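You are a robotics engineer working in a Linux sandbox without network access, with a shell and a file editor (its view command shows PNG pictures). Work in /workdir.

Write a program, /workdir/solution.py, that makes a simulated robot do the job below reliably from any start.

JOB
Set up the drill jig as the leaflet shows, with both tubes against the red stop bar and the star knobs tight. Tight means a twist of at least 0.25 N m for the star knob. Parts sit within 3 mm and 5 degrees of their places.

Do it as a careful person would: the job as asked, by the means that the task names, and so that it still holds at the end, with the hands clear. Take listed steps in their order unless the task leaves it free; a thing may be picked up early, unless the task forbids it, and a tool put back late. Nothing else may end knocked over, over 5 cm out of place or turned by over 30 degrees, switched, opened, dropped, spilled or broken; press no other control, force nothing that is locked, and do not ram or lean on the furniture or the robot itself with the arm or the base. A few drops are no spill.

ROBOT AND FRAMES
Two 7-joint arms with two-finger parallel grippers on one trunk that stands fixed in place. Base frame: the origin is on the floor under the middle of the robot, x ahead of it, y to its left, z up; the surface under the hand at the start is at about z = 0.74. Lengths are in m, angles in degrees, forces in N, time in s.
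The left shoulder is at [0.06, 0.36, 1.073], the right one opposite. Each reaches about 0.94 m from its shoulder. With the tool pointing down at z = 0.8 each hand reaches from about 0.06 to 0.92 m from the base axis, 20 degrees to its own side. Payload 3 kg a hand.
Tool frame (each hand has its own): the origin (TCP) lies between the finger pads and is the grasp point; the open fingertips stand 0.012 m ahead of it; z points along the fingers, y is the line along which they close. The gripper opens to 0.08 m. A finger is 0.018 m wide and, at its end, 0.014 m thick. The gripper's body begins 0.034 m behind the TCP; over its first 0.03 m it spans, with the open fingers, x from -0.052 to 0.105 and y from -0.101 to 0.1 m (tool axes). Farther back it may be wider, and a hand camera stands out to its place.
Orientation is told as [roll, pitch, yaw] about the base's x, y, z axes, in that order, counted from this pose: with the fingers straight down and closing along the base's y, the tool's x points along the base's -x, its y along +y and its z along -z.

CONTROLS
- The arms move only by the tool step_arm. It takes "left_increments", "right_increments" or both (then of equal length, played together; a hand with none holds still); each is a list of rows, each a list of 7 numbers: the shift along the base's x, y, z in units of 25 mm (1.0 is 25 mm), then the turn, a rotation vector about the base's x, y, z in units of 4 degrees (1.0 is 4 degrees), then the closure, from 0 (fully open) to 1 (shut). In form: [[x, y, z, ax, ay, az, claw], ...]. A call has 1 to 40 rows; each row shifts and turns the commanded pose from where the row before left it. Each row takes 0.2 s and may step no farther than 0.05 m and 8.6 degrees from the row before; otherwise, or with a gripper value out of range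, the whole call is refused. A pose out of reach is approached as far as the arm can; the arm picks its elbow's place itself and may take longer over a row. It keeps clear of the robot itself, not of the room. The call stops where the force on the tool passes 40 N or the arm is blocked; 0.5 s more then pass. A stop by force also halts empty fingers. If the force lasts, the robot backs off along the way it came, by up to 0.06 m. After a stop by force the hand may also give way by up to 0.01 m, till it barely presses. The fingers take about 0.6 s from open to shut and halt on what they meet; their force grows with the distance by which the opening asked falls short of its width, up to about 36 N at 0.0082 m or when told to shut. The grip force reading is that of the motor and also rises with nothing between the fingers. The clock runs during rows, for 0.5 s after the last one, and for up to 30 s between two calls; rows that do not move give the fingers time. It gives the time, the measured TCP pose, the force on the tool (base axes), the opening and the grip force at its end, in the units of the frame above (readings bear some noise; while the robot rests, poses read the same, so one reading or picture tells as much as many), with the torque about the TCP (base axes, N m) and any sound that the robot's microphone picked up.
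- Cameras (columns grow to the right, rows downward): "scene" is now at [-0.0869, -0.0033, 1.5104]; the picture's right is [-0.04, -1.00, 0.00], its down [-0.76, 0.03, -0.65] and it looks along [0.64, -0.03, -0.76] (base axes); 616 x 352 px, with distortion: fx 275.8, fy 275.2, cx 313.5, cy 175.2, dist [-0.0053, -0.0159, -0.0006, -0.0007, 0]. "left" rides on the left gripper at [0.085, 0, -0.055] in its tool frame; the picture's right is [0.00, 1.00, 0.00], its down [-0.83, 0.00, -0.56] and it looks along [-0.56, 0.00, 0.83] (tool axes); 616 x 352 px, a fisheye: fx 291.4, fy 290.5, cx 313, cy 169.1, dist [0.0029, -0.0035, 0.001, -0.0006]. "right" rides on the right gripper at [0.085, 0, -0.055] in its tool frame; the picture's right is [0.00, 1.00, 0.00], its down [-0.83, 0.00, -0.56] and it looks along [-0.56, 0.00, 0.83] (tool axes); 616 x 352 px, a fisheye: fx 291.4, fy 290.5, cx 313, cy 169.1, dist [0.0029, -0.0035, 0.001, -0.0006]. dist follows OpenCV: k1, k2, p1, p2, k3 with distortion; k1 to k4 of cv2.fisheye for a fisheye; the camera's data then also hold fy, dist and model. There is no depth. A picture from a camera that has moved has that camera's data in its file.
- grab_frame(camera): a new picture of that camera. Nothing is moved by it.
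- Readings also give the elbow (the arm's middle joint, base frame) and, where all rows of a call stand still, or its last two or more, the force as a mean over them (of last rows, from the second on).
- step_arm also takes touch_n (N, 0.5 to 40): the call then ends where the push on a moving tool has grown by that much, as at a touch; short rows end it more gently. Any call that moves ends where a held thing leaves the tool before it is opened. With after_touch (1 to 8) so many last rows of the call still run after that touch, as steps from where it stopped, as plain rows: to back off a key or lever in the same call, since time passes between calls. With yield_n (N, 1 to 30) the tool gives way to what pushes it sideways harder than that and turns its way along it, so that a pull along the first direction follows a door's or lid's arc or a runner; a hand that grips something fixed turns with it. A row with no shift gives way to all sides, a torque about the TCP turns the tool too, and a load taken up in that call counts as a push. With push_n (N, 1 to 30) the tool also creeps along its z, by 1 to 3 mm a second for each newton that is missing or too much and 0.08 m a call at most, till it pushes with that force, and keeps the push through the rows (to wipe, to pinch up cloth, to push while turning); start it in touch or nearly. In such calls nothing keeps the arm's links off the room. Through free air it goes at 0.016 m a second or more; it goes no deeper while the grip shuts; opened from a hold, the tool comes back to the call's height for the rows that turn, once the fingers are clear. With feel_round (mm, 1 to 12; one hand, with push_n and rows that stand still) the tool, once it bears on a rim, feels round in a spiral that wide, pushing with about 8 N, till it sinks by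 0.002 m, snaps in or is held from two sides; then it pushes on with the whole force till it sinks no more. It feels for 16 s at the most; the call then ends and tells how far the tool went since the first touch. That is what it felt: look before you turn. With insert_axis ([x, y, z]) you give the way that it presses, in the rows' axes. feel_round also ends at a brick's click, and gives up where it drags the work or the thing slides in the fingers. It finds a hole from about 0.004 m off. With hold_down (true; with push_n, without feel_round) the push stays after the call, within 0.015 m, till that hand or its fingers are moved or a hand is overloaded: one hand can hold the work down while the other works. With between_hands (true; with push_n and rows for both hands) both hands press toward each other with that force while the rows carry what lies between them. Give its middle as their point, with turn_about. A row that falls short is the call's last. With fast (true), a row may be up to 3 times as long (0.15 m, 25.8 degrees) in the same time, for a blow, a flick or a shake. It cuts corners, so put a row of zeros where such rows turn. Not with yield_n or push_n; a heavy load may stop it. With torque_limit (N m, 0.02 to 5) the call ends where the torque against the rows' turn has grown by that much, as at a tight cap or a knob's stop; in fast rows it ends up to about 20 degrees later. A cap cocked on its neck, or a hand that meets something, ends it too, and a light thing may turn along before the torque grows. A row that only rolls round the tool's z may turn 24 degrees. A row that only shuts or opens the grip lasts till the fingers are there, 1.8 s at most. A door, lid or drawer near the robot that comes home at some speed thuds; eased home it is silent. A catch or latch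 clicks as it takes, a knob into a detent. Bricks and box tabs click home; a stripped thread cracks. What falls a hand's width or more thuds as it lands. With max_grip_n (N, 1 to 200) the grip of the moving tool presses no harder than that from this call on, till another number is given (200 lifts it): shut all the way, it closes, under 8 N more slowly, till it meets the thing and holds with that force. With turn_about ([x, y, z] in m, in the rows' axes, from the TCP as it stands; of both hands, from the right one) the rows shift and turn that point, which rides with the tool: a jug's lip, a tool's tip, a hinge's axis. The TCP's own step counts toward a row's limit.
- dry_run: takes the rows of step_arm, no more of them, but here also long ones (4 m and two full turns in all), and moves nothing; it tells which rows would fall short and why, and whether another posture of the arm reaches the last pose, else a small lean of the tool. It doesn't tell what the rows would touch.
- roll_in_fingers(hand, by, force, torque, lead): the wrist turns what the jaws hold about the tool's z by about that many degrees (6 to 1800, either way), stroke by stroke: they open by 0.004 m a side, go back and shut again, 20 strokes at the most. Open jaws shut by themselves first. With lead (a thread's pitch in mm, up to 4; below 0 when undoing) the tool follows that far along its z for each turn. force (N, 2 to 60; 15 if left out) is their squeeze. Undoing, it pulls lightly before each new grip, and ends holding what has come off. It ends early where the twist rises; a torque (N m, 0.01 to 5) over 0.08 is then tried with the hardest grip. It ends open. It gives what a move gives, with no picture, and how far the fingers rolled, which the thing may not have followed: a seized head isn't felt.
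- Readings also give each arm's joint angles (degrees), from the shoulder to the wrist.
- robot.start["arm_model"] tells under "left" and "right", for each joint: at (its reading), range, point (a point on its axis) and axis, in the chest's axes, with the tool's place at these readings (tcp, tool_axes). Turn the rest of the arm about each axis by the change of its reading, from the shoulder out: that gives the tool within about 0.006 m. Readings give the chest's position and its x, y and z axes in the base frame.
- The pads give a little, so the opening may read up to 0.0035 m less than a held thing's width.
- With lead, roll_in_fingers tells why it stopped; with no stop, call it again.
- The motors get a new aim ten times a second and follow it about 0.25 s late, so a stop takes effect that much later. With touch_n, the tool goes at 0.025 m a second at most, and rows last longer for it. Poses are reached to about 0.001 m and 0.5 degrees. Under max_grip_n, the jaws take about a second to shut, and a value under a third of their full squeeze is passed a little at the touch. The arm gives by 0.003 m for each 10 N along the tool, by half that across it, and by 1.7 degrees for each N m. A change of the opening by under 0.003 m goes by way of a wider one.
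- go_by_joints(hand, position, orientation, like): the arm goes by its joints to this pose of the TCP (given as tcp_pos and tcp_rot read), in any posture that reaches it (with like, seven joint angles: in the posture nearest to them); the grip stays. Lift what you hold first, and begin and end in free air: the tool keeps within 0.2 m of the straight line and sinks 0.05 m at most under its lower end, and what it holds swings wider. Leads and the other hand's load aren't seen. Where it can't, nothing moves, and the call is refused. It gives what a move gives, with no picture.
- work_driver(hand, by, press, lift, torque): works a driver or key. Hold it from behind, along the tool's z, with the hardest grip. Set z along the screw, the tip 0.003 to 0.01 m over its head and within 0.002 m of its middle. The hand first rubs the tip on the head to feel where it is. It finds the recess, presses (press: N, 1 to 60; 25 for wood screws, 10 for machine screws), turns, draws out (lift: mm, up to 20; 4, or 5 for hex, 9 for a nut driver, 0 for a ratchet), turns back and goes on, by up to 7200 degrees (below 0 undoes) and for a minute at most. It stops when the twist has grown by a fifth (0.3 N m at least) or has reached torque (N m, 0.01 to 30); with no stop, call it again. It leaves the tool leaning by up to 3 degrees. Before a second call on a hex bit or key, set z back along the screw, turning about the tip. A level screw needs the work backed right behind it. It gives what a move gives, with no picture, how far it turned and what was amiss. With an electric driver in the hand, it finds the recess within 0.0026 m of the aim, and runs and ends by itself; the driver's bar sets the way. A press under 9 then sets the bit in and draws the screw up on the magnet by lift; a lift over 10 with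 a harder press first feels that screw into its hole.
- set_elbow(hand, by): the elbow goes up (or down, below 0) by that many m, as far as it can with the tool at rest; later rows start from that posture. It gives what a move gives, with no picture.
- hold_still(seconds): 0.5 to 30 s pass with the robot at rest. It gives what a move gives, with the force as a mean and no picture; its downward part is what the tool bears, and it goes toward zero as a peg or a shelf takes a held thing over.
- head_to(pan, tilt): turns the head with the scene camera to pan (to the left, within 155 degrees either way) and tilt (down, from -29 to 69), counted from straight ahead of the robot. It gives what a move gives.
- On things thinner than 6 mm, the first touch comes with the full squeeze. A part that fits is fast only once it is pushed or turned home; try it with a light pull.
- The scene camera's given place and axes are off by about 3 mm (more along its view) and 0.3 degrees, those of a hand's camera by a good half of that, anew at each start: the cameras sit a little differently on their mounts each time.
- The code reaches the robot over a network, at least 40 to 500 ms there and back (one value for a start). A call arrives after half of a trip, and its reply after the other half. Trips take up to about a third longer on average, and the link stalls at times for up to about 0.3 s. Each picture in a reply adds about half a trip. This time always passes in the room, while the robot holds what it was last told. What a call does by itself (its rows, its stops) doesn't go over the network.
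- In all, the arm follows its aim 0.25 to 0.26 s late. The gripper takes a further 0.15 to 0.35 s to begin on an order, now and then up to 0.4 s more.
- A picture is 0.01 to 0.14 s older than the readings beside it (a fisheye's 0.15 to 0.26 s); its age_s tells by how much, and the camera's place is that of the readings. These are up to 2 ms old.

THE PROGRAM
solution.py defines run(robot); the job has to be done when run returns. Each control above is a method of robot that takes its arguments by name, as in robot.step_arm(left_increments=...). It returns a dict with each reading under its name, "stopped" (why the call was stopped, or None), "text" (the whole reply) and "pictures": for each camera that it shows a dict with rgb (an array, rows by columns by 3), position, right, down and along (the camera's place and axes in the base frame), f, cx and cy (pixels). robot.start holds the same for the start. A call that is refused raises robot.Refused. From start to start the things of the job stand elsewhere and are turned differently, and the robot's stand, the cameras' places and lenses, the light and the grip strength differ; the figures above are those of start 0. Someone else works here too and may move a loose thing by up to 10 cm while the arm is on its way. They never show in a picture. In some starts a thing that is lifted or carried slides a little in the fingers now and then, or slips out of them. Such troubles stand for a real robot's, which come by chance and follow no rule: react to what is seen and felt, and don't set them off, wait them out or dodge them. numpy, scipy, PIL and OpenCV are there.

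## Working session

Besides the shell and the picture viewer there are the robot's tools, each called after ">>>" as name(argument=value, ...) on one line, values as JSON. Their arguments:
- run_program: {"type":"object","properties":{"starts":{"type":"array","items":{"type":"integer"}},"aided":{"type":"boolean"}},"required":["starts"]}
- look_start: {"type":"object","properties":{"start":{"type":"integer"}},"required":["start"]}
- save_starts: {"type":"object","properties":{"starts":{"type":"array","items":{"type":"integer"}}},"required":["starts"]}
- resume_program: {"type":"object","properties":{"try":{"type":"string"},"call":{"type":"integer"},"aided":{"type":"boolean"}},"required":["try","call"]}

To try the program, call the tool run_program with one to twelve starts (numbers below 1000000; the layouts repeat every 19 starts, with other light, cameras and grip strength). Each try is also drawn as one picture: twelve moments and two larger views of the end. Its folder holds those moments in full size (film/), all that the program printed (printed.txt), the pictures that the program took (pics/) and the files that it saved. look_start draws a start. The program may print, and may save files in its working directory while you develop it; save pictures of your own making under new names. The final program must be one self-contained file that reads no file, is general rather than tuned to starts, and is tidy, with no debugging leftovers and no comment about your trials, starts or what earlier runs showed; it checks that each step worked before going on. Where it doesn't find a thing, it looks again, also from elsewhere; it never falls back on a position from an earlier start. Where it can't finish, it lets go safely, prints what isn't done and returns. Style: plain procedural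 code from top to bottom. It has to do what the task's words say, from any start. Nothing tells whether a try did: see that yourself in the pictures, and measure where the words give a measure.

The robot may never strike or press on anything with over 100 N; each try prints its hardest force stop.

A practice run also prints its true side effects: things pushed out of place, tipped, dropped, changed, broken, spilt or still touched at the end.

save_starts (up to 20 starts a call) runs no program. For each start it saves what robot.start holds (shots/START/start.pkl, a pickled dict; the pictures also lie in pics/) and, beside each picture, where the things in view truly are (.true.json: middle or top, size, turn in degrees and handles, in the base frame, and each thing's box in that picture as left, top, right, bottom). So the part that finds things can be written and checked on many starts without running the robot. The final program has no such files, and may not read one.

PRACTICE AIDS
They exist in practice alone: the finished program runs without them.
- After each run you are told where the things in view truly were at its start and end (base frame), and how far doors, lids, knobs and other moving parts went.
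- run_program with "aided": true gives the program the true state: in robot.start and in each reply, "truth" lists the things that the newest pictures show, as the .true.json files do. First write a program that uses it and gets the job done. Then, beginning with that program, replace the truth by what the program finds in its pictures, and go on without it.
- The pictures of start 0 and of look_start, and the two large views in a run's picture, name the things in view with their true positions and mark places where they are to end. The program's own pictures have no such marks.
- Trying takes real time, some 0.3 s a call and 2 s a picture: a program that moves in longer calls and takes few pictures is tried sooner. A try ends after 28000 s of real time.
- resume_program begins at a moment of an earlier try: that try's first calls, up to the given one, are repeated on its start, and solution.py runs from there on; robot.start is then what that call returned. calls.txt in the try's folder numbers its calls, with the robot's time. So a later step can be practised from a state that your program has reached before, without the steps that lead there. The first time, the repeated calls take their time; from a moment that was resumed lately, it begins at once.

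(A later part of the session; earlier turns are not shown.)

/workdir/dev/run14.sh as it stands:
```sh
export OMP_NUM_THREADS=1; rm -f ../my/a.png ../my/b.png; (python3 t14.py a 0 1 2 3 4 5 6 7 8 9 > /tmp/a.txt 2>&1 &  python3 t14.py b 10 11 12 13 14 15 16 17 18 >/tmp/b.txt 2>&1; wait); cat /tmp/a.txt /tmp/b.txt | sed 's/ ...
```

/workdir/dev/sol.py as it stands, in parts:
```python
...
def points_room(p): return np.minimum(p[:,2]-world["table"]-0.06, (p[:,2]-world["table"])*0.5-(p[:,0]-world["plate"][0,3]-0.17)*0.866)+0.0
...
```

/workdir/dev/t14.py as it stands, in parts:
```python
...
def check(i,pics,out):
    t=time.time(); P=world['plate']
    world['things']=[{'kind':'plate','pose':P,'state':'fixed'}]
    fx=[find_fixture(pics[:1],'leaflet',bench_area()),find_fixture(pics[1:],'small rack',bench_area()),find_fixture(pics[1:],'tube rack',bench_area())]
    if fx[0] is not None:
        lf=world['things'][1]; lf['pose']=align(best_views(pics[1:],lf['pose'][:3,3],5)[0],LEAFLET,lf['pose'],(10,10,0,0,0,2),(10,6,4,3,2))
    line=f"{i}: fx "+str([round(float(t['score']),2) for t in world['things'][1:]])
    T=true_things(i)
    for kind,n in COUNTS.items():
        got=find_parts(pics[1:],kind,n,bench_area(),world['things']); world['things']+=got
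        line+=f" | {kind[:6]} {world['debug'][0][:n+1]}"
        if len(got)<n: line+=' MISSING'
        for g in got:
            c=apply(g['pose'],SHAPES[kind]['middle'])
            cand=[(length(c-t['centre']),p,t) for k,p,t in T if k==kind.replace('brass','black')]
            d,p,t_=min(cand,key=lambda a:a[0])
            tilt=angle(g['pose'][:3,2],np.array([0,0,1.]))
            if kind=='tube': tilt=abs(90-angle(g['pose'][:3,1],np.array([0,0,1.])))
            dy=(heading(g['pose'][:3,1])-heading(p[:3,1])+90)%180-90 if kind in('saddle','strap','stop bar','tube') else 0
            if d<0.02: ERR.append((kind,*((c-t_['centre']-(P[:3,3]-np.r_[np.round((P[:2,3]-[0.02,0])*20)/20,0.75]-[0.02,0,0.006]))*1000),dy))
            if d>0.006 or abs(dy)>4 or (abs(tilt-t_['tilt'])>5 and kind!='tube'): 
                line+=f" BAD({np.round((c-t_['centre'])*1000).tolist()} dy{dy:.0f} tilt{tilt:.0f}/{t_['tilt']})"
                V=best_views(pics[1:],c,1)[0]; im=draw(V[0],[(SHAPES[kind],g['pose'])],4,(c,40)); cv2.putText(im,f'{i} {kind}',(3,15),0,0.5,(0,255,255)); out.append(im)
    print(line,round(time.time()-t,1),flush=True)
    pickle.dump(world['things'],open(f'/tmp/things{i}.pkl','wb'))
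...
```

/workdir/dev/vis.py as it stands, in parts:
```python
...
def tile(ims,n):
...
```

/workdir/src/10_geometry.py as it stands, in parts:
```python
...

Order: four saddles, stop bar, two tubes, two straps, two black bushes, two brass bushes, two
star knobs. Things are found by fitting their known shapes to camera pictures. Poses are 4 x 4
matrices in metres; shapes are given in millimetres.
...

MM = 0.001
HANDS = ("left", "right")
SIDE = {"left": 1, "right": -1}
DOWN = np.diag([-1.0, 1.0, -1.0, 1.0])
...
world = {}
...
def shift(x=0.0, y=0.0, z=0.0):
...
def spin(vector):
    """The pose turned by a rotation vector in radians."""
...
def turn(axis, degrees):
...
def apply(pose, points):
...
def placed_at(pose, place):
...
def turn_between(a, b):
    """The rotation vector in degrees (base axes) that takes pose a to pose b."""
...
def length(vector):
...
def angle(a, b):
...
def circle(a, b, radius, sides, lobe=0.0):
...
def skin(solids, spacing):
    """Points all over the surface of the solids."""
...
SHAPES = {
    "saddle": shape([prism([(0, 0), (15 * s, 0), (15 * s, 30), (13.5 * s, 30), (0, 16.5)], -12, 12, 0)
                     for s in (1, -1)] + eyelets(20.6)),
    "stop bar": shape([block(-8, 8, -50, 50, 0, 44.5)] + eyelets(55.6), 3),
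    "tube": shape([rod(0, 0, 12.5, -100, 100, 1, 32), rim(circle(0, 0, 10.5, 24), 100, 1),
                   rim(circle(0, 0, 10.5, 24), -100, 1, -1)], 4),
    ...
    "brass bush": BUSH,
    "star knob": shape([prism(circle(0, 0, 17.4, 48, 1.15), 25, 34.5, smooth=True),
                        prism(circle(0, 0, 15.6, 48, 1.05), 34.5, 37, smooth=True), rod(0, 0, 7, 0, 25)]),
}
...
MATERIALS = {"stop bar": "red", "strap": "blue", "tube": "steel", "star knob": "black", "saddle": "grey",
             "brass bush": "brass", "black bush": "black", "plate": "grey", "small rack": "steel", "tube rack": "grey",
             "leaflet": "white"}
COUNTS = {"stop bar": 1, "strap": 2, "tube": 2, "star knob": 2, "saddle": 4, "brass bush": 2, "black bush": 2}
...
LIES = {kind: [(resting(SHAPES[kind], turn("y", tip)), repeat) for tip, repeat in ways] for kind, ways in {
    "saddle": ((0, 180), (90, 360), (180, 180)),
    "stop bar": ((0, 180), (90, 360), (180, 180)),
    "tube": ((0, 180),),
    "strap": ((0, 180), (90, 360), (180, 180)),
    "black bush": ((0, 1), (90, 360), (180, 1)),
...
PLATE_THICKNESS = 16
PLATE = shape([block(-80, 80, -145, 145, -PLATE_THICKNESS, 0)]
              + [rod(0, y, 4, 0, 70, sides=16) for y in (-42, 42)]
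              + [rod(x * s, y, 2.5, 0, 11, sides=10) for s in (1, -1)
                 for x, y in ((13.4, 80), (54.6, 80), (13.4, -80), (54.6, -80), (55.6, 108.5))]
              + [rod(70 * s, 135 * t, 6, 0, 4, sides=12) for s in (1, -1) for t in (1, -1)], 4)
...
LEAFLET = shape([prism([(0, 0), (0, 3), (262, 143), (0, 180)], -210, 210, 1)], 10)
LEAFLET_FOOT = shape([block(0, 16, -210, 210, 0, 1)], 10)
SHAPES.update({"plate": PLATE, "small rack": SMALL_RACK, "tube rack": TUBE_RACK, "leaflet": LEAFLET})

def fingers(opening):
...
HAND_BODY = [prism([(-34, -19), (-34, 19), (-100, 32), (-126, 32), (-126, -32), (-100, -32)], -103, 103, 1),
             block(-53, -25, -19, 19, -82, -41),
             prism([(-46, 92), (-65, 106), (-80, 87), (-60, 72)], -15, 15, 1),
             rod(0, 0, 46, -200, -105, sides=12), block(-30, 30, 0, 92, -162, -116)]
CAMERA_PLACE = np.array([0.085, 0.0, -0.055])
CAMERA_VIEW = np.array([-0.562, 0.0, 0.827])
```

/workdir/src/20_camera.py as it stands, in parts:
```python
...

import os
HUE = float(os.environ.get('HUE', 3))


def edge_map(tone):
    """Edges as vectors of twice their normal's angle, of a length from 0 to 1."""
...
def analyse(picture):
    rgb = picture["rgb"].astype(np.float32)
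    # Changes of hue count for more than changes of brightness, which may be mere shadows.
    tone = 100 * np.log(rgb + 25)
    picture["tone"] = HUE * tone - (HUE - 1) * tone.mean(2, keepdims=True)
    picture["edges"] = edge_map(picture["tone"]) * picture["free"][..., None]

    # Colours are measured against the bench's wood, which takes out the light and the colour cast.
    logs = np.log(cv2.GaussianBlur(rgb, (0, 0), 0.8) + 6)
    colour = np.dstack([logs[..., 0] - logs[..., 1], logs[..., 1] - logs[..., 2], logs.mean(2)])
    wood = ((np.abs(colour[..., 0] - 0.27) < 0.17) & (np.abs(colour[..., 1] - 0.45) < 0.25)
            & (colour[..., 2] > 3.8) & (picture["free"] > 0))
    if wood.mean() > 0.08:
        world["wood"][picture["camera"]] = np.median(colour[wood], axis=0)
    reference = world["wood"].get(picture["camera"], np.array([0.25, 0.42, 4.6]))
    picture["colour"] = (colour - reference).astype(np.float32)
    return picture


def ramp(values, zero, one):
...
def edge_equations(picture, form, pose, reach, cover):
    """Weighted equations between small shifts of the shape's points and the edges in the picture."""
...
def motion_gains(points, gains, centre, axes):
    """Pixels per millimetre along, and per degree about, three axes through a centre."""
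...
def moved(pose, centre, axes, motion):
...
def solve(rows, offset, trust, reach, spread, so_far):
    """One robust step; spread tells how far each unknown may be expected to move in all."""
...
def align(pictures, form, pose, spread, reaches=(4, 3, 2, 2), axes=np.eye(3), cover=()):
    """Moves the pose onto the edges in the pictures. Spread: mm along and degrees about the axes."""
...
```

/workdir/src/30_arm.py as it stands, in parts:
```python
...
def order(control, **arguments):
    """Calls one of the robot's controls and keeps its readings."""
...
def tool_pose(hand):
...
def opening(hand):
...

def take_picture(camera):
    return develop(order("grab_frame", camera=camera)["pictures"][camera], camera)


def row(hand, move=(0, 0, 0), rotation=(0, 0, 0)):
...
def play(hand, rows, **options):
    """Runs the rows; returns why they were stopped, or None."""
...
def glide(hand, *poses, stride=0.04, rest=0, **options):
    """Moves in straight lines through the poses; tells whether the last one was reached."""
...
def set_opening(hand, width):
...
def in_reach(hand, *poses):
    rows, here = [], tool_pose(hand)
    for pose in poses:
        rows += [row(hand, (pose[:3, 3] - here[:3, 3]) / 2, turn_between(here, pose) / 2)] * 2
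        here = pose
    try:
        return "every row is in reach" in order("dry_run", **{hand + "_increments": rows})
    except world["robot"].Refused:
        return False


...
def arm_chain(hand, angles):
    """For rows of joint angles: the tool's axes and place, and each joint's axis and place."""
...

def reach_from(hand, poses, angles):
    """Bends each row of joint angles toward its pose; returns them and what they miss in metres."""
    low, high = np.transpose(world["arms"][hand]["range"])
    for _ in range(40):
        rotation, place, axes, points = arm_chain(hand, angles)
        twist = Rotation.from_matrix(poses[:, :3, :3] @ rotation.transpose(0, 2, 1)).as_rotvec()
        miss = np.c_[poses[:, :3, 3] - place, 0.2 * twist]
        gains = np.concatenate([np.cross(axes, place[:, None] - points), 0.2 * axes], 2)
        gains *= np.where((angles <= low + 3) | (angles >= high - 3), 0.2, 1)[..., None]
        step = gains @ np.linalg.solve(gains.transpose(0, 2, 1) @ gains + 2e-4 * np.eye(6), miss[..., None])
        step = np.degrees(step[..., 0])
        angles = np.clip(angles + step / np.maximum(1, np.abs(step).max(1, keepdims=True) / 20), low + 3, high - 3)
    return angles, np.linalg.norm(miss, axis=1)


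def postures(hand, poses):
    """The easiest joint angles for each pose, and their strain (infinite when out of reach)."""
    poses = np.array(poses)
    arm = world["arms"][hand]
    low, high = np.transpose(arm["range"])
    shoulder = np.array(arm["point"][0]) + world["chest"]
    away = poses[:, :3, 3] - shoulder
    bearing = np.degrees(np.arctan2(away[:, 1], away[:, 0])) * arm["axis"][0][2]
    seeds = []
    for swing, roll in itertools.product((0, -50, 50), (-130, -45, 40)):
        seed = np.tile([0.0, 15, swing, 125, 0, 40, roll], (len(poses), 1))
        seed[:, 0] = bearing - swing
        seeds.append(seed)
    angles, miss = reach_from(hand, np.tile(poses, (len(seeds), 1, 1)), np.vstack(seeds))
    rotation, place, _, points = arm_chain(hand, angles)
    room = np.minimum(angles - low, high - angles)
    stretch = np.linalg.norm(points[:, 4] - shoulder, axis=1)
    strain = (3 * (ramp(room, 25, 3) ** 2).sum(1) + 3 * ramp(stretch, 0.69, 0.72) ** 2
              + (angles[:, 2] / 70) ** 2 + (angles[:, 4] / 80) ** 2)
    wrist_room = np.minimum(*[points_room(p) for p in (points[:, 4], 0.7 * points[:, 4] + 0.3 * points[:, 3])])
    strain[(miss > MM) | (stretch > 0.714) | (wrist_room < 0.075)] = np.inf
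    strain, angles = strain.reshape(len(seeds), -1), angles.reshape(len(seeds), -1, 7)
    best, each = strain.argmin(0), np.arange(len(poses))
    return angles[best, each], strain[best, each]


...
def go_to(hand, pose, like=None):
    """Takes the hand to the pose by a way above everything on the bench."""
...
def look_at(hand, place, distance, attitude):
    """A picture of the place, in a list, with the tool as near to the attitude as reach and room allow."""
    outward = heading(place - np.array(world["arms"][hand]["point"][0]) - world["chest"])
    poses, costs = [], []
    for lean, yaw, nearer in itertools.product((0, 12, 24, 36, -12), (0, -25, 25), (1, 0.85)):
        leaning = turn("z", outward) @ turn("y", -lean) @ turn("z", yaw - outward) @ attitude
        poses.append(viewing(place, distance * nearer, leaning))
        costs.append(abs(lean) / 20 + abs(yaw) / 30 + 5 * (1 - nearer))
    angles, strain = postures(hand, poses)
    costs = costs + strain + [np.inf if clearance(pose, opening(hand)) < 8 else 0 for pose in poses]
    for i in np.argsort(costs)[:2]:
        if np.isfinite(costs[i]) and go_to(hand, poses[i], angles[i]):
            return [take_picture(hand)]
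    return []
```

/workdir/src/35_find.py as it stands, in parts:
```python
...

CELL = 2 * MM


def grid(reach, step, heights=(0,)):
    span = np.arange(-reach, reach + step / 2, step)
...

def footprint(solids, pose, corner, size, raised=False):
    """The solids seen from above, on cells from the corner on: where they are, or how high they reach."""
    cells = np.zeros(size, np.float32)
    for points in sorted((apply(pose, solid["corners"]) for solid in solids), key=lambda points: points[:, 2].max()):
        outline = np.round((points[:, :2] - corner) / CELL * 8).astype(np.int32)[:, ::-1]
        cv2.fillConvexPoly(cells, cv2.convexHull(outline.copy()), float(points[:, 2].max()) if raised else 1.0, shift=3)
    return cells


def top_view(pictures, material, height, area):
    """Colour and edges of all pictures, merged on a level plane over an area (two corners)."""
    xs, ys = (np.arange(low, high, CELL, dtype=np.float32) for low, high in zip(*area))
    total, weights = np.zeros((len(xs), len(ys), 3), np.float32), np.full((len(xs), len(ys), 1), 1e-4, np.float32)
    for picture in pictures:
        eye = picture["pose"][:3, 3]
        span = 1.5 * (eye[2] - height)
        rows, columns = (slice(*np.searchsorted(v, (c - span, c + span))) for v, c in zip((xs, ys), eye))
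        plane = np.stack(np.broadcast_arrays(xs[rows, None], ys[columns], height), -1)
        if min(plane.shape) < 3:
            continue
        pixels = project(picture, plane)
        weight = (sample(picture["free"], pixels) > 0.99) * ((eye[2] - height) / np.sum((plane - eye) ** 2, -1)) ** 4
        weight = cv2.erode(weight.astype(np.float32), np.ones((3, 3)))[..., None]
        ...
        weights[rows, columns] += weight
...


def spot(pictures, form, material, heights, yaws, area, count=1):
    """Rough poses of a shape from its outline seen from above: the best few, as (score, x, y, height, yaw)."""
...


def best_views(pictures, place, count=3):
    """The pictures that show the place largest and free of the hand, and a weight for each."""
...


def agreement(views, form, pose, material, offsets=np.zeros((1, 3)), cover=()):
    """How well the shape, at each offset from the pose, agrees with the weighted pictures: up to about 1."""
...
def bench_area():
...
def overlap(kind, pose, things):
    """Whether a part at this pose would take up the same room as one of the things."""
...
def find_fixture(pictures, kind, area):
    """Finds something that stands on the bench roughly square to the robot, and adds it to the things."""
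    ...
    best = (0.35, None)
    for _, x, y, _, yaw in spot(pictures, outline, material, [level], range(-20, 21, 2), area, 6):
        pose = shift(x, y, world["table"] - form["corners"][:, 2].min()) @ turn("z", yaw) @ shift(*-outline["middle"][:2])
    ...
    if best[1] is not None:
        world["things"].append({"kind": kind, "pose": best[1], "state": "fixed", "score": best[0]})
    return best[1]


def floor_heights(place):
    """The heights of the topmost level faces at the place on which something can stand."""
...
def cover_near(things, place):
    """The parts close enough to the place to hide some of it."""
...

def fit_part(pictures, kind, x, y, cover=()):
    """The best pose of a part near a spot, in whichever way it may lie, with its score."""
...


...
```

View /workdir/my/a.png

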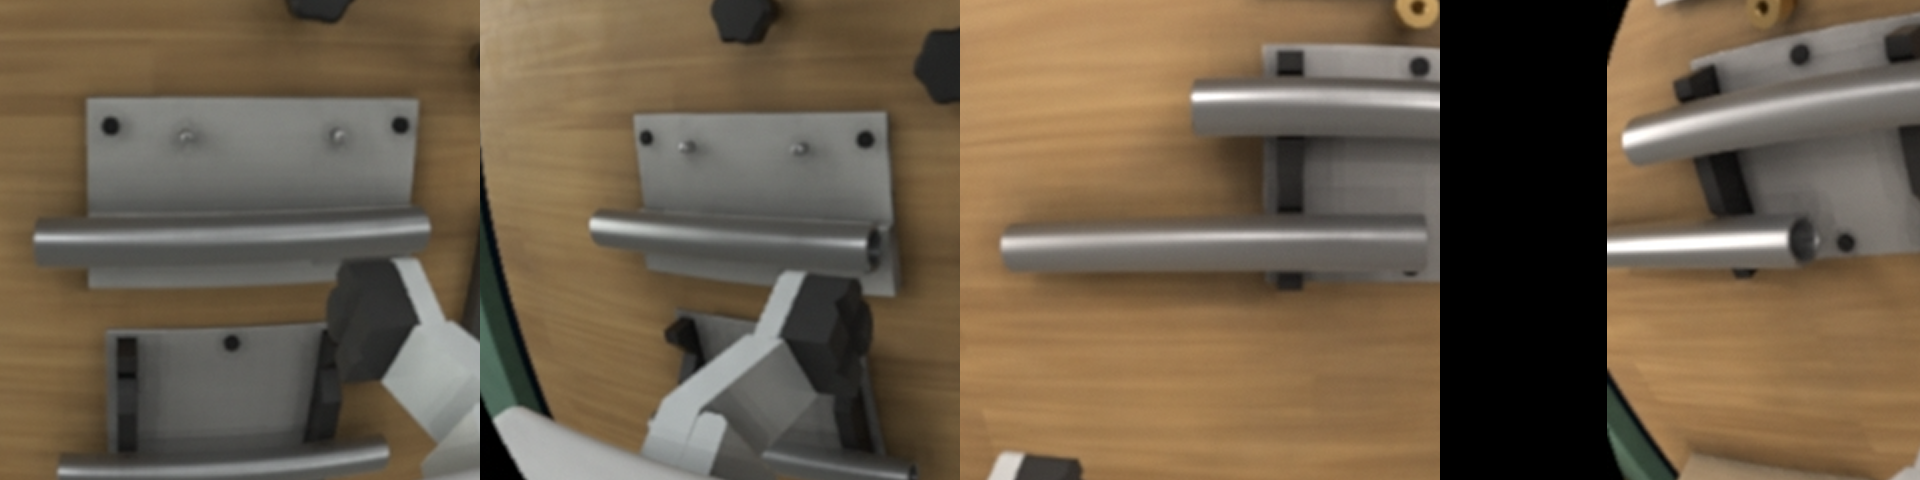

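```bash
cd /workdir && python3 - <<'E'
s=open('src/20_camera.py').read()
s=s.replace("import os\nHUE = float(os.environ.get('HUE', 3))\n\n\n","").replace("HUE * tone - (HUE - 1) * tone.mean","3 * tone - 2 * tone.mean")
s=s.replace('''def take_picture''','''def take_picture''')
open('src/20_camera.py','w').write(s)

s=open('src/10_geometry.py').read()
s=s.replace("circle(0, 0, 17.4, 48, 1.15)","circle(0, 0, 17.4, 48, -1.15)").replace("circle(0, 0, 15.6, 48, 1.05)","circle(0, 0, 15.6, 48, -1.05)")
open('src/10_geometry.py','w').write(s)

s=open('src/35_find.py').read()
old=s[s.index('def footprint'):s.index('def top_view')]
s=s.replace(old,'''def footprint(solids, pose, half):
    """The solids seen from above, on a square of cells round the origin."""
    cells = np.zeros((2 * half + 1,) * 2, np.float32)
    for solid in solids:
        outline = np.round((apply(pose, solid["corners"])[:, 1::-1] / CELL + half) * 8).astype(np.int32)
        cv2.fillConvexPoly(cells, cv2.convexHull(outline), 1.0, shift=3)
    return cells


''')
old=s[s.index('def spot('):s.index('def best_views')]
s=s.replace(old,'''def spot(pictures, form, material, height, yaws, area, count):
    """Rough poses of a shape from its outline seen from above: the best few, as (score, x, y, height, yaw)."""
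    half = math.ceil(form["radius"] / CELL) + 6
    view = top_view(pictures, material, height, area)
    found = []
    for yaw in yaws:
        face = footprint(form["solids"], turn("z", yaw) @ shift(*-form["middle"]), half)
        ring = cv2.dilate(face, np.ones((9, 9))) - cv2.dilate(face, np.ones((3, 3)))
        edges = edge_map(20 * face[..., None].repeat(3, 2))
        inner, outer, *lines = (
            cv2.filter2D(view[..., layer], -1, kernel, borderType=cv2.BORDER_REPLICATE) for layer, kernel in
            ((0, face / face.sum()), (0, ring / ring.sum()), (1, edges[..., 0]), (2, edges[..., 1])))
        score = inner * (1 - 0.7 * outer + (2 if half > 40 else 0.5) * sum(lines) / np.hypot(*edges.T).sum())
        for i, j in np.argwhere((score > 0.15) & (score >= cv2.dilate(score, np.ones((7, 7))))):
            found.append((float(score[i, j]), area[0][0] + i * CELL, area[0][1] + j * CELL, height, yaw))
    best = []
    for item in sorted(found, reverse=True):
        if len(best) < count and all(math.dist(item[1:3], other[1:3]) > 0.016 for other in best):
            best.append(item)
    return best


''')
s=s.replace("material, [level], range(-20, 21, 2), area, 6)","material, level, range(-20, 21, 2), area, 8)")
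s=s.replace(''', "state": "fixed", "score": best[0]})''',''', "state": "fixed"})''')
old=s[s.index('def fit_part('):]
s=s.replace(old,'''def fit_part(pictures, kind, x, y, cover):
    """The best pose of a part near a spot, in whichever way it may lie, with its score."""
    form, material = SHAPES[kind], MATERIALS[kind]
    offsets = grid(6, 1.5) if form["radius"] < 0.03 else grid(9, 1.8)
    views = best_views(pictures, np.array([x, y, world["table"] + 0.015]))
    found = []
    for lie, (rest, repeat) in enumerate(LIES[kind]):
        guesses = []
        for floor, yaw in itertools.product(floor_heights((x, y)), range(0, repeat, 10 if lie == 0 else 20)):
            pose = shift(x, y, floor) @ turn("z", yaw) @ rest
            scores = agreement((views[0][:2], views[1][:2]), form, pose, material, offsets, cover)
            guesses.append((scores.max(), shift(*offsets[scores.argmax()]) @ pose))
        for _, pose in sorted(guesses, key=lambda guess: -guess[0])[:2]:
            pose = align(views[0], form, pose, (4, 4, 0, 0, 0, 10), (4, 3, 2, 2), cover=cover)
            found.append((agreement(views, form, pose, material, cover=cover)[0] - 0.03 * bool(lie), pose))
    return max(found, key=lambda item: item[0])


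def fit_tube(pictures, x, y, z, yaw):
    """The best pose of a tube near a rough one, level or with one end raised, with its score."""
    form = SHAPES["tube"]
    views = best_views(pictures, np.array([x, y, z]), 5)
    found = []
    for slope in (0, -10, 10):
        pose = shift(x, y, z) @ turn("z", yaw) @ turn("x", slope)
        offsets = np.array(list(itertools.product(range(-6, 7, 2), range(-16, 17, 2), range(-8, 13, 4)))) * MM
        offsets = offsets @ pose[:3, :3].T
        pose = shift(*offsets[agreement(views, form, pose, "steel", offsets).argmax()]) @ pose
        pose = align(views[0], form, pose, (5, 10, 8, 6, 0, 4), (5, 4, 3, 2, 2), pose[:3, :3])
        found.append((agreement(views, form, pose, "steel")[0], pose))
    return max(found, key=lambda item: item[0])


def find_parts(pictures, kind, count, area, others):
    """Up to so many parts of a kind in the area, apart from the other things."""
    form, material = SHAPES[kind], MATERIALS[kind]
    rest, repeat = LIES[kind][0]
    heights = (0.013, 0.028) if kind == "tube" else (0.7 * form["corners"][:, 2].max(),)
    spots = [item for height in heights for item in
             spot(pictures, form, material, world["table"] + height, range(0, repeat, 4 if kind == "tube" else 12), area, 40)]
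    found = []
    for _, x, y, z, yaw in sorted(spots, reverse=True):
        rough = shift(x, y, z if kind == "tube" else floor_heights((x, y))[-1]) @ turn("z", yaw) @ rest
        if len(found) < count + 6 and not overlap(kind, rough, others):
            found.append(fit_tube(pictures, x, y, z, yaw) if kind == "tube" else
                         fit_part(pictures, kind, x, y, cover_near(others, (x, y))))
    world["debug"] = sorted([round(float(f[0]), 2) for f in found])[::-1], [round(s[0], 2) for s in spots[:count + 3]]
    chosen = []
    for score, pose in sorted(found, key=lambda item: -item[0]):
        on_bench = all((pose[:2, 3] > bench_area()[0]) & (pose[:2, 3] < bench_area()[1]))
        if score > LEAST_SCORE[kind] and on_bench and len(chosen) < count and not overlap(kind, pose, others + chosen):
            chosen.append({"kind": kind, "pose": pose, "state": "loose"})
    return chosen


''')
s=s.replace('CELL = 2 * MM\n','''CELL = 2 * MM
LEAST_SCORE = {"stop bar": 0.5, "strap": 0.5, "tube": 0.6, "star knob": 0.52, "saddle": 0.48,
               "brass bush": 0.4, "black bush": 0.52}
''')
open('src/35_find.py','w').write(s)

s=open('src/30_arm.py').read()
s=s.replace('''        rows += [row(hand, (pose[:3, 3] - here[:3, 3]) / 2, turn_between(here, pose) / 2)] * 2
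''','''        rows.append(row(hand, pose[:3, 3] - here[:3, 3], turn_between(here, pose)))
''')
old=s[s.index('def reach_from'):s.index('    angles, miss = reach_from(hand, np.tile')]
s=s.replace(old,'''def reach_from(hand, poses, angles):
    """Bends each row of joint angles toward its pose; returns them and what they miss in metres."""
    low, high = np.transpose(world["arms"][hand]["range"])
    angles, misses = angles.copy(), np.ones(len(angles))
    for _ in range(30):
        busy = misses > 0.2 * MM
        if not busy.any():
            break
        rotation, place, axes, points = arm_chain(hand, angles[busy])
        twist = Rotation.from_matrix(poses[busy, :3, :3] @ rotation.transpose(0, 2, 1)).as_rotvec()
        miss = np.c_[poses[busy, :3, 3] - place, 0.2 * twist]
        gains = np.concatenate([np.cross(axes, place[:, None] - points), 0.2 * axes], 2)
        gains *= np.where((angles[busy] <= low + 3) | (angles[busy] >= high - 3), 0.2, 1)[..., None]
        step = gains @ np.linalg.solve(gains.transpose(0, 2, 1) @ gains + 2e-4 * np.eye(6), miss[..., None])
        step = np.degrees(step[..., 0])
        step /= np.maximum(1, np.abs(step).max(1, keepdims=True) / 25)
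        angles[busy], misses[busy] = np.clip(angles[busy] + step, low + 3, high - 3), np.linalg.norm(miss, axis=1)
    return angles, misses


def postures(hand, poses):
    """The easiest joint angles for each pose, and their strain (infinite when out of reach)."""
    poses = np.array(poses)
    arm = world["arms"][hand]
    low, high = np.transpose(arm["range"])
    shoulder = np.array(arm["point"][0]) + world["chest"]
    away = poses[:, :3, 3] - shoulder
    bearing = np.degrees(np.arctan2(away[:, 1], away[:, 0])) * arm["axis"][0][2]
    seeds = []
    for swing in (0, -50, 50):
        seed = np.tile([0.0, 15, swing, 125, 0, 40, (low[6] + high[6]) / 2], (len(poses), 1))
        seed[:, 0] = bearing - swing
        rotation, _, axes, _ = arm_chain(hand, seed)
        twist = Rotation.from_matrix(poses[:, :3, :3] @ rotation.transpose(0, 2, 1)).as_rotvec(degrees=True)
        seed[:, 6] = np.clip(seed[:, 6] + np.sum(twist * axes[:, 6], 1), low[6] + 10, high[6] - 10)
        seeds.append(seed)
''')
s=s.replace("wrist_room = np.minimum(*[points_room(p) for p in (points[:, 4], 0.7 * points[:, 4] + 0.3 * points[:, 3])])",
"wrist_room = np.minimum(*[room_under(p, world[\"maps\"][-1]) for p in (points[:, 4], (points[:, 4] + points[:, 3]) / 2)])")
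s=s.replace("(wrist_room < 0.075)","(wrist_room < 0.07)")
s=s.replace("clearance(pose, opening(hand)) < 8","clearance(pose, opening(hand), world[\"maps\"]) < 8")
open('src/30_arm.py','w').write(s)
E
cat > src/25_room.py <<'E'
# ---------------------------------------------------------------------------- room for the hand

MARGINS = (0, 2, 4, 6, 8, 12)
BODY_POINTS = np.vstack([skin(HAND_BODY[:3], 7), skin(HAND_BODY[3:], 14)])
FINGER_POINTS = skin(fingers(0.02), 4)


def cells_of(points):
    """Row and column of each point in the maps of heights."""
    corner = world["plate"][:2, 3] - (0.45, 0.8)
    return np.clip(np.round((points[..., :2] - corner) / CELL).astype(int), 0, (499, 799))


def places_of(cells):
    return world["plate"][:2, 3] - (0.45, 0.8) + cells * CELL


def height_maps(things):
    """How high the things reach over each cell of the bench, once for each margin round them."""
    heights = np.full((500, 800), world["table"], np.float32)
    heights[cells_of(world["plate"][:3, 3] + BINS_BEHIND)[0]:] += BINS_HEIGHT
    for thing in things:
        pose = thing["pose"]
        for solid in SHAPES[thing["kind"]]["solids"]:
            span = cells_of(apply(pose, solid["corners"]))
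            box = tuple(slice(low, high + 1) for low, high in zip(span.min(0), span.max(0)))
            normals = solid["normals"] @ pose[:3, :3].T
            room = solid["offsets"] + normals @ pose[:3, 3] - places_of(np.dstack(np.mgrid[box])) @ normals[:, :2].T
            slope = np.where(np.abs(normals[:, 2]) < 1e-6, 1e-6, normals[:, 2])
            top, bottom = (room / slope)[..., slope > 0].min(-1), (room / slope)[..., slope < 0].max(-1)
            heights[box] = np.maximum(heights[box], np.where(top > bottom, top, 0))
    return [cv2.dilate(heights, cv2.getStructuringElement(cv2.MORPH_ELLIPSE, (margin + 1,) * 2)) for margin in MARGINS]


def room_under(points, heights):
    rows, columns = cells_of(points).T
    return points[:, 2] - heights[rows, columns]


def hand_points(width):
    spread = FINGER_POINTS + np.sign(FINGER_POINTS) * (0, width / 2 - 0.01, 0)
    return np.vstack([spread, BODY_POINTS])


def clearance(pose, width, maps):
    """By how many millimetres sideways the hand, so far open, clears the things; below zero where it meets one."""
    points = apply(pose, hand_points(width))
    lowest = points[:, 2] - np.where(np.arange(len(points)) < len(FINGER_POINTS), 1, 3) * MM
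    rows, columns = cells_of(points).T
    clear = -1
    for margin, heights in zip(MARGINS, maps):
        if (lowest < heights[rows, columns]).any():
            break
        clear = margin
    return clear


E
python3 - <<'E'
s=open('/workdir/src/10_geometry.py').read()
s=s.replace('''MM = 0.001
''','''MM = 0.001
CELL = 2 * MM
''')
s=s.replace('''SHAPES.update({"plate"''','''BINS_BEHIND, BINS_HEIGHT = 0.288, 0.16
SHAPES.update({"plate"''')
open('/workdir/src/10_geometry.py','w').write(s)
s=open('/workdir/src/35_find.py').read()
open('/workdir/src/35_find.py','w').write(s.replace('CELL = 2 * MM\n',''))
E
cat > src/40_setup.py <<'E'
# ---------------------------------------------------------------------------- the plate and the cameras

def find_plate():
    """Finds the plate and the leaflet behind it with the head's camera, turning the head if need be."""
    for pan, tilt in ((None, None), (0, 48), (0, 60), (25, 48), (-25, 48), (0, 36)):
        if pan is not None:
            order("head_to", pan=pan, tilt=tilt)
        pictures = [take_picture("scene")]
        world["things"] = []
        plate = find_fixture(pictures, "plate", ((0.2, -0.5), (1.0, 0.5)))
        if plate is not None:
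            world["plate"] = plate
            if find_fixture(pictures, "leaflet", bench_area()) is not None:
                return True
    return False


def fit_mount(hand, pictures, plate, rise):
    """Fits the plate's pose and the camera's seat on the hand together; the plate may rise by so many mm."""
    total = np.zeros(12)
    for reach in (8, 6, 4, 3, 2, 2, 1.5):
        rows, misses, trusts = [], [], []
        for picture in pictures:
            points, gains, offset, trust = edge_equations(picture, PLATE, plate, reach, ())
            rows.append(np.c_[motion_gains(points, gains, plate[:3, 3], np.eye(3)),
                              -motion_gains(points, gains, picture["pose"][:3, 3], picture["pose"][:3, :3])])
            misses.append(offset)
            trusts.append(trust)
        step = solve(np.vstack(rows), np.concatenate(misses), np.concatenate(trusts), reach,
                     (20, 20, rise, 0.1, 0.1, 5, 2, 2, 2, 0.1, 0.1, 0.1), total)
        total += step
        plate = moved(plate, plate[:3, 3], np.eye(3), step[:6])
        world["mount"][hand] = world["mount"][hand] @ shift(*step[6:9] * MM) @ spin(np.radians(step[9:]))
        for picture in pictures:
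            picture["pose"] = picture["given"] @ world["mount"][hand]
    return plate


def feel_plate(hand, plate):
    """The height of the plate's face as the shut fingertips feel it, or None."""
    spots = [plate @ shift(x, y, FINGERTIP + 0.012) @ turn("z", yaw) @ DOWN for x, y, yaw in
             ((-0.045, 0, 0), (0, 0.125, 90), (0, 0.125, -90), (0, -0.125, 90), (0, -0.125, -90))]
    angles, strain = postures(hand, spots)
    strain += [np.inf if clearance(spot, 0, world["maps"]) < 8 else 0 for spot in spots]
    set_opening(hand, 0)
    height, best = None, strain.argmin()
    if np.isfinite(strain[best]) and go_to(hand, spots[best], angles[best]):
        if play(hand, [row(hand, (0, 0, -2 * MM))] * 11, touch_n=4):
            height = tool_pose(hand)[2, 3] - FINGERTIP
        glide(hand, shift(z=0.09) @ spots[best])
    set_opening(hand, 0.08)
    return height


def calibrate(hand):
    """Looks at the plate from all sides and feels it, to learn where it is and how the camera sits."""
    plate, pictures = world["plate"], []
    for yaw, pitch in ((0, 25), (-90, -5), (-170, 5), (70, 15)):
        pictures += look_at(hand, plate[:3, 3], 0.245, turn("z", yaw * SIDE[hand]) @ turn("y", pitch) @ DOWN)
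    if len(pictures) < 3:
        return None
    views, offsets = (pictures, np.ones(len(pictures))), grid(20, 2)
    plate = shift(*offsets[agreement(views, PLATE, plate, "grey", offsets).argmax()]) @ plate
    plate = fit_mount(hand, pictures, plate, 10)
    height = feel_plate(hand, plate)
    if height is not None and abs(height - plate[2, 3]) < 0.008:
        plate = fit_mount(hand, pictures, placed_at(plate, (*plate[:2, 3], height)), 0)
    return plate if agreement(views, PLATE, plate, "grey")[0] > 0.4 else None


def calibrate_hands():
    """Calibrates both hands; the left one's view of the plate sets the frame that both then work in."""
    for hand in HANDS:
        plate = calibrate(hand)
        if plate is None:
            plate = calibrate(hand)
        if plate is None:
            return False
        if hand == "left":
            world["plate"] = world["things"][0]["pose"] = plate
            world["table"] = plate[2, 3] - PLATE_THICKNESS * MM
        else:
            world["bias"][hand] = shift(*(world["plate"][:3, 3] - plate[:3, 3]))
        world["maps"] = height_maps(world["things"])
    return True


# ---------------------------------------------------------------------------- surveying the bench

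def survey(aside=0.0):
    """Pictures from above of the whole bench; aside shifts the viewpoints for a second opinion."""
    pictures = []
    for hand in sorted(HANDS, key=lambda hand: tool_pose(hand)[2, 3]):
        set_opening(hand, 0.08)
        for x, y in ((-0.14, 0.1), (0.02, 0.13), (0.17, 0.12), (0.17, 0.38), (0.02, 0.41), (-0.14, 0.38)):
            place = np.r_[world["plate"][:2, 3] + (x + aside, (y + aside) * SIDE[hand]), world["table"]]
            pictures += look_at(hand, place, 0.3, turn("y", 25) @ DOWN)
    return pictures


def parts(state, kind=None):
    return [thing for thing in world["things"] if thing["state"] == state and kind in (None, thing["kind"])]


def missing_parts():
    return {kind: count - len(parts("loose", kind) + parts("fitted", kind)) for kind, count in COUNTS.items()
            if count > len(parts("loose", kind) + parts("fitted", kind))}


def take_stock():
    """Finds the racks and every loose part afresh, looking again from elsewhere while one is missing."""
    pictures = []
    for aside in (0, -0.06, 0.05):
        pictures += survey(aside)
        if not pictures:
            continue
        for kind in ("small rack", "tube rack"):
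            if not parts("fixed", kind):
                find_fixture(pictures, kind, bench_area())
        leaflet = parts("fixed", "leaflet")[0]
        views, _ = best_views(pictures, leaflet["pose"][:3, 3], 5)
        leaflet["pose"] = align(views, LEAFLET, leaflet["pose"], (10, 10, 0, 0, 0, 2), (10, 6, 4, 3, 2))
        world["things"] = parts("fixed") + parts("fitted")
        for kind, count in missing_parts().items():
            world["things"] += find_parts(pictures, kind, count, bench_area(), world["things"])
        world["maps"] = height_maps(world["things"])
        if not missing_parts():
            break


E
sed -i 's/^CAMERA_PLACE = /FINGERTIP = 0.0123\nPAD_CENTRE = 0.0045\nCAMERA_PLACE = /' src/10_geometry.py
cat > src/50_plan.py <<'E'
# ---------------------------------------------------------------------------- choosing a grasp

# The fingers close along a part's x. For each part: its width, and where along its y and z the
# middle of the pads may go, best first.
GRIPS = {"saddle": (24, (0,), (13, 16)), "stop bar": (16, (0, -10, 10), (37.5, 34)), "tube": (25, (0, -20, 20), (0, 3)),
         "strap": (26, (0,), (10.5, 13.5)), "black bush": (18.4, (0, -4, 4), (21.3, 18, 24.5)),
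         "brass bush": (18.4, (0, -4, 4), (21.3, 18, 24.5)), "star knob": (34, (0,), (31,))}
RELEASE_GAP = 0.0035


def grasps(kind, every):
    """Tool poses in the part's frame, each with its cost: the plain one from above, or every one."""
    _, ys, zs = GRIPS[kind]
    if not every:
        ys, zs = ys[:1], zs[:1]
    return [(shift(0, y * MM, z * MM) @ turn("x", tilt) @ shift(z=PAD_CENTRE) @ turn("z", 90) @ DOWN,
             0.5 * bool(y) + abs(y) / 20 + 0.4 * bool(zs.index(z)) + 0.7 * bool(tilt))
            for y, z, tilt in itertools.product(ys, zs, range(0, 360 if every else 1, 15))]


def alike(kind, pose, any_turn=False):
    """The poses that the part cannot be told from; of round parts, some that suit a grasp."""
    if kind == "tube":
        level = pose @ turn("y", math.degrees(math.atan2(pose[2, 0], pose[2, 2])))
        level = level if level[2, 2] > 0.5 else pose
        return [level @ turn("z", yaw) @ turn("y", roll) for yaw in (0, 180) for roll in (0, -15, 15, -30, 30)]
    if "bush" in kind and abs(pose[2, 2]) < 0.7:
        level = pose @ turn("z", math.degrees(math.atan2(-pose[2, 0], pose[2, 1])))
        return [level @ turn("z", yaw + roll) for yaw in (0, 180) for roll in (0, -15, 15)]
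    step = 15 if "bush" in kind or any_turn else LIES[kind][0][1]
    return [pose @ turn("z", yaw) for yaw in range(0, 360, step)]


def approach_width(kind, tool, maps, maps_without):
    """The opening with which to come down on a part that stands in the first maps, and the clearance."""
    width = GRIPS[kind][0] * MM
    shut = clearance(tool, width, maps_without)
    if shut < 2:
        return width, shut
    clear, gap = max((min(shut, 8, clearance(tool, width + 2 * gap, maps)), gap) for gap in (0.0045, 0.007, 0.01))
    return width + 2 * gap, clear


def holds(kind, poses, choices, maps_without, maps=None):
    """For each hand and grasp, the cheapest way to hold a part at one of the poses.

    With maps that hold the part too, it is to be picked up there; otherwise it is to be let go there.
    """
    options = []
    for pose, (number, (grasp, cost)) in itertools.product(poses, enumerate(choices)):
        tool = pose @ grasp
        if tool[2, 2] > -0.25 or abs(tool[2, 1]) > 0.6:
            continue
        if maps is None:
            width = GRIPS[kind][0] * MM + 2 * RELEASE_GAP
            clear = clearance(tool, width, maps_without)
        else:
            width, clear = approach_width(kind, tool, maps, maps_without)
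        if clear >= 2:
            cost += 4 * ramp(clear, 8, 0) ** 2 + angle(tool[:3, 2], (0, 0, -1)) / 40
            options.append({"number": number, "tool": tool, "part": pose, "grasp": grasp, "width": width, "cost": cost})
    best = {}
    for hand in HANDS if options else ():
        tools = np.array([option["tool"] for option in options])
        rough = np.round(np.c_[tools[:, :3, 3] / 0.02, tools[:, :3, :2].reshape(-1, 6) / 0.05])
        _, first, which = np.unique(rough, axis=0, return_index=True, return_inverse=True)
        angles, strain = postures(hand, tools[first])
        for option, i in zip(options, which.ravel()):
            tool = option["tool"]
            failures = sum(who == hand and length(pose[:3, 3] - tool[:3, 3]) < 0.02 and
                           length(turn_between(pose, tool)) < 25 for who, pose in world["failures"])
            cost = option["cost"] + strain[i] + 2 * failures + 6 * ramp(-SIDE[hand] * tool[1, 3], 0.1, 0.4)
            if cost < best.get((hand, option["number"]), {"cost": 30})["cost"]:
                best[hand, option["number"]] = dict(option, hand=hand, angles=angles[i], cost=cost)
    return best


def pair_up(picks, puts, extra=0.0):
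    """The cheapest way to pick and put with one hand and one grasp, as (cost, pick, put)."""
    pairs = [(picks[key]["cost"] + puts[key]["cost"] + extra, picks[key], puts[key]) for key in picks if key in puts]
    return min(pairs, key=lambda pair: pair[0], default=(np.inf, None, None))


def free_spots(kind, maps):
    """A place on the bare bench for each hand, in easy reach and far from other things."""
    room = cv2.distanceTransform((maps[0] < world["table"] + MM).astype(np.uint8), cv2.DIST_L2, 5) * CELL
    places = places_of(np.dstack(np.indices(room.shape)))
    room = np.minimum(room, np.minimum(places - bench_area()[0], bench_area()[1] - places).min(-1))
    spots = []
    for hand in HANDS:
        far = np.linalg.norm(places - (0.52, 0.2 * SIDE[hand]), axis=-1)
        merit = np.minimum(room, SHAPES[kind]["radius"] + 0.06) - 0.2 * far
        cell = np.unravel_index(merit.argmax(), merit.shape)
        if room[cell] > SHAPES[kind]["radius"] + 0.01:
            spots.append(shift(*places[cell], world["table"]))
    return spots


def resting_holds(kind, choices, maps):
    """For each way that the part can lie: the holds with which it can be set down so at a free spot."""
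    spots = free_spots(kind, maps)
    return [holds(kind, [pose for spot in spots for yaw in range(0, repeat, 30)
                         for pose in alike(kind, spot @ turn("z", yaw) @ rest) if abs(pose[2, 0]) < 0.1], choices, maps)
            for rest, repeat in LIES[kind]]


def without(thing):
    return [other for other in world["things"] if other is not thing]


def plan(kind, goal):
    """Chooses a loose part and how to move it: (thing, pick, put, whether that is its goal), or None.

    A part that can't go to its goal in one grasp is first set down elsewhere, or the other way up.
    """
    world["maps"] = height_maps(world["things"])
    best = (np.inf, None)
    for every in (False, True):
        choices = grasps(kind, every)
        for thing in parts("loose", kind):
            maps = height_maps(without(thing))
            picks = holds(kind, alike(kind, thing["pose"]), choices, maps, world["maps"])
            puts = holds(kind, alike(kind, goal, kind == "star knob"), choices, maps)
            if kind == "star knob":
                puts = {key: put for key, put in puts.items() if put["tool"][2, 2] < -0.99}
            cost, pick, put = pair_up(picks, puts)
            best = min(best, (cost, (thing, pick, put, True)), key=lambda item: item[0])
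            if every and best[0] > 12:
                stops = resting_holds(kind, choices, maps)
                onward = [pair_up(stop, puts)[0] for stop in stops]
                onward = [min([direct] + [pair_up(stop, other, 4 + rest)[0] for other, rest in zip(stops, onward)])
                          for stop, direct in zip(stops, onward)]
                for stop, rest in zip(stops, onward):
                    cost, pick, put = pair_up(picks, stop, 4 + rest)
                    best = min(best, (cost, (thing, pick, put, False)), key=lambda item: item[0])
            if best[0] < 1.5:
                break
        if best[0] < 5:
            break
    world["debug"] = best[0]
    return best[1]


E
dev/build.sh; cd dev; sed -i "s/line=f\"{i}: fx \"+str(\[round(float(t\['score'\]),2) for t in world\['things'\]\[1:\]\])/line=f'{i}: fx {len(world[\"things\"])}'/" t14.py; bash run14.sh | grep -E "MISS|BAD|Error|fx [0-3] |line"; grep -o "tube \[[^]]*\]" /tmp/a.txt /tmp/b.txt | cut -d: -f2 | tr '\n' ' '
```

```text
8: fx 4 | stop b [.93 .93] | strap [1.01 .92 .59] | tube [.83 .83 .67] MISSING | star k [.86 .86 .32] | saddle [.8 .73 .72 .7 .38] | brass  [.82 .75 .06] | black  [.83 .79 .49] 17.6
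13: fx 4 | stop b [.95 .95] | strap [.93 .93 .89] | tube [.81 .81 .79] | star k [.94 .88 .33] | saddle [.8 .78 .72 .65 .4] | brass  [.78 .7 .12] | black  [.83 .62 .55] BAD([1.0 -133.0 -5.0] dy0 tilt180/0) 17.8
tube [0.97, 0.78, 0.76] tube [0.82, 0.82, 0.81] tube [0.8, 0.73, 0.73] tube [0.84, 0.84, 0.79] tube [1.01, 1.0, 0.8] tube [0.89, 0.89, 0.81] tube [0.8, 0.8, 0.8] tube [0.88, 0.85, 0.79] tube [0.83, 0.83, 0.67] tube [0.94, 0.91, 0.76] tube [0.84, 0.84, 0.8] tube [0.82, 0.82, 0.69] tube [0.84, 0.84, 0.81] tube [0.81, 0.81, 0.79] tube [0.93, 0.92, 0.79] tube [0.94, 0.89, 0.8] tube [1.0, 1.0, 0.8] tube [0.79, 0.79, 0.78] tube [0.83, 0.83, 0.79] 
```

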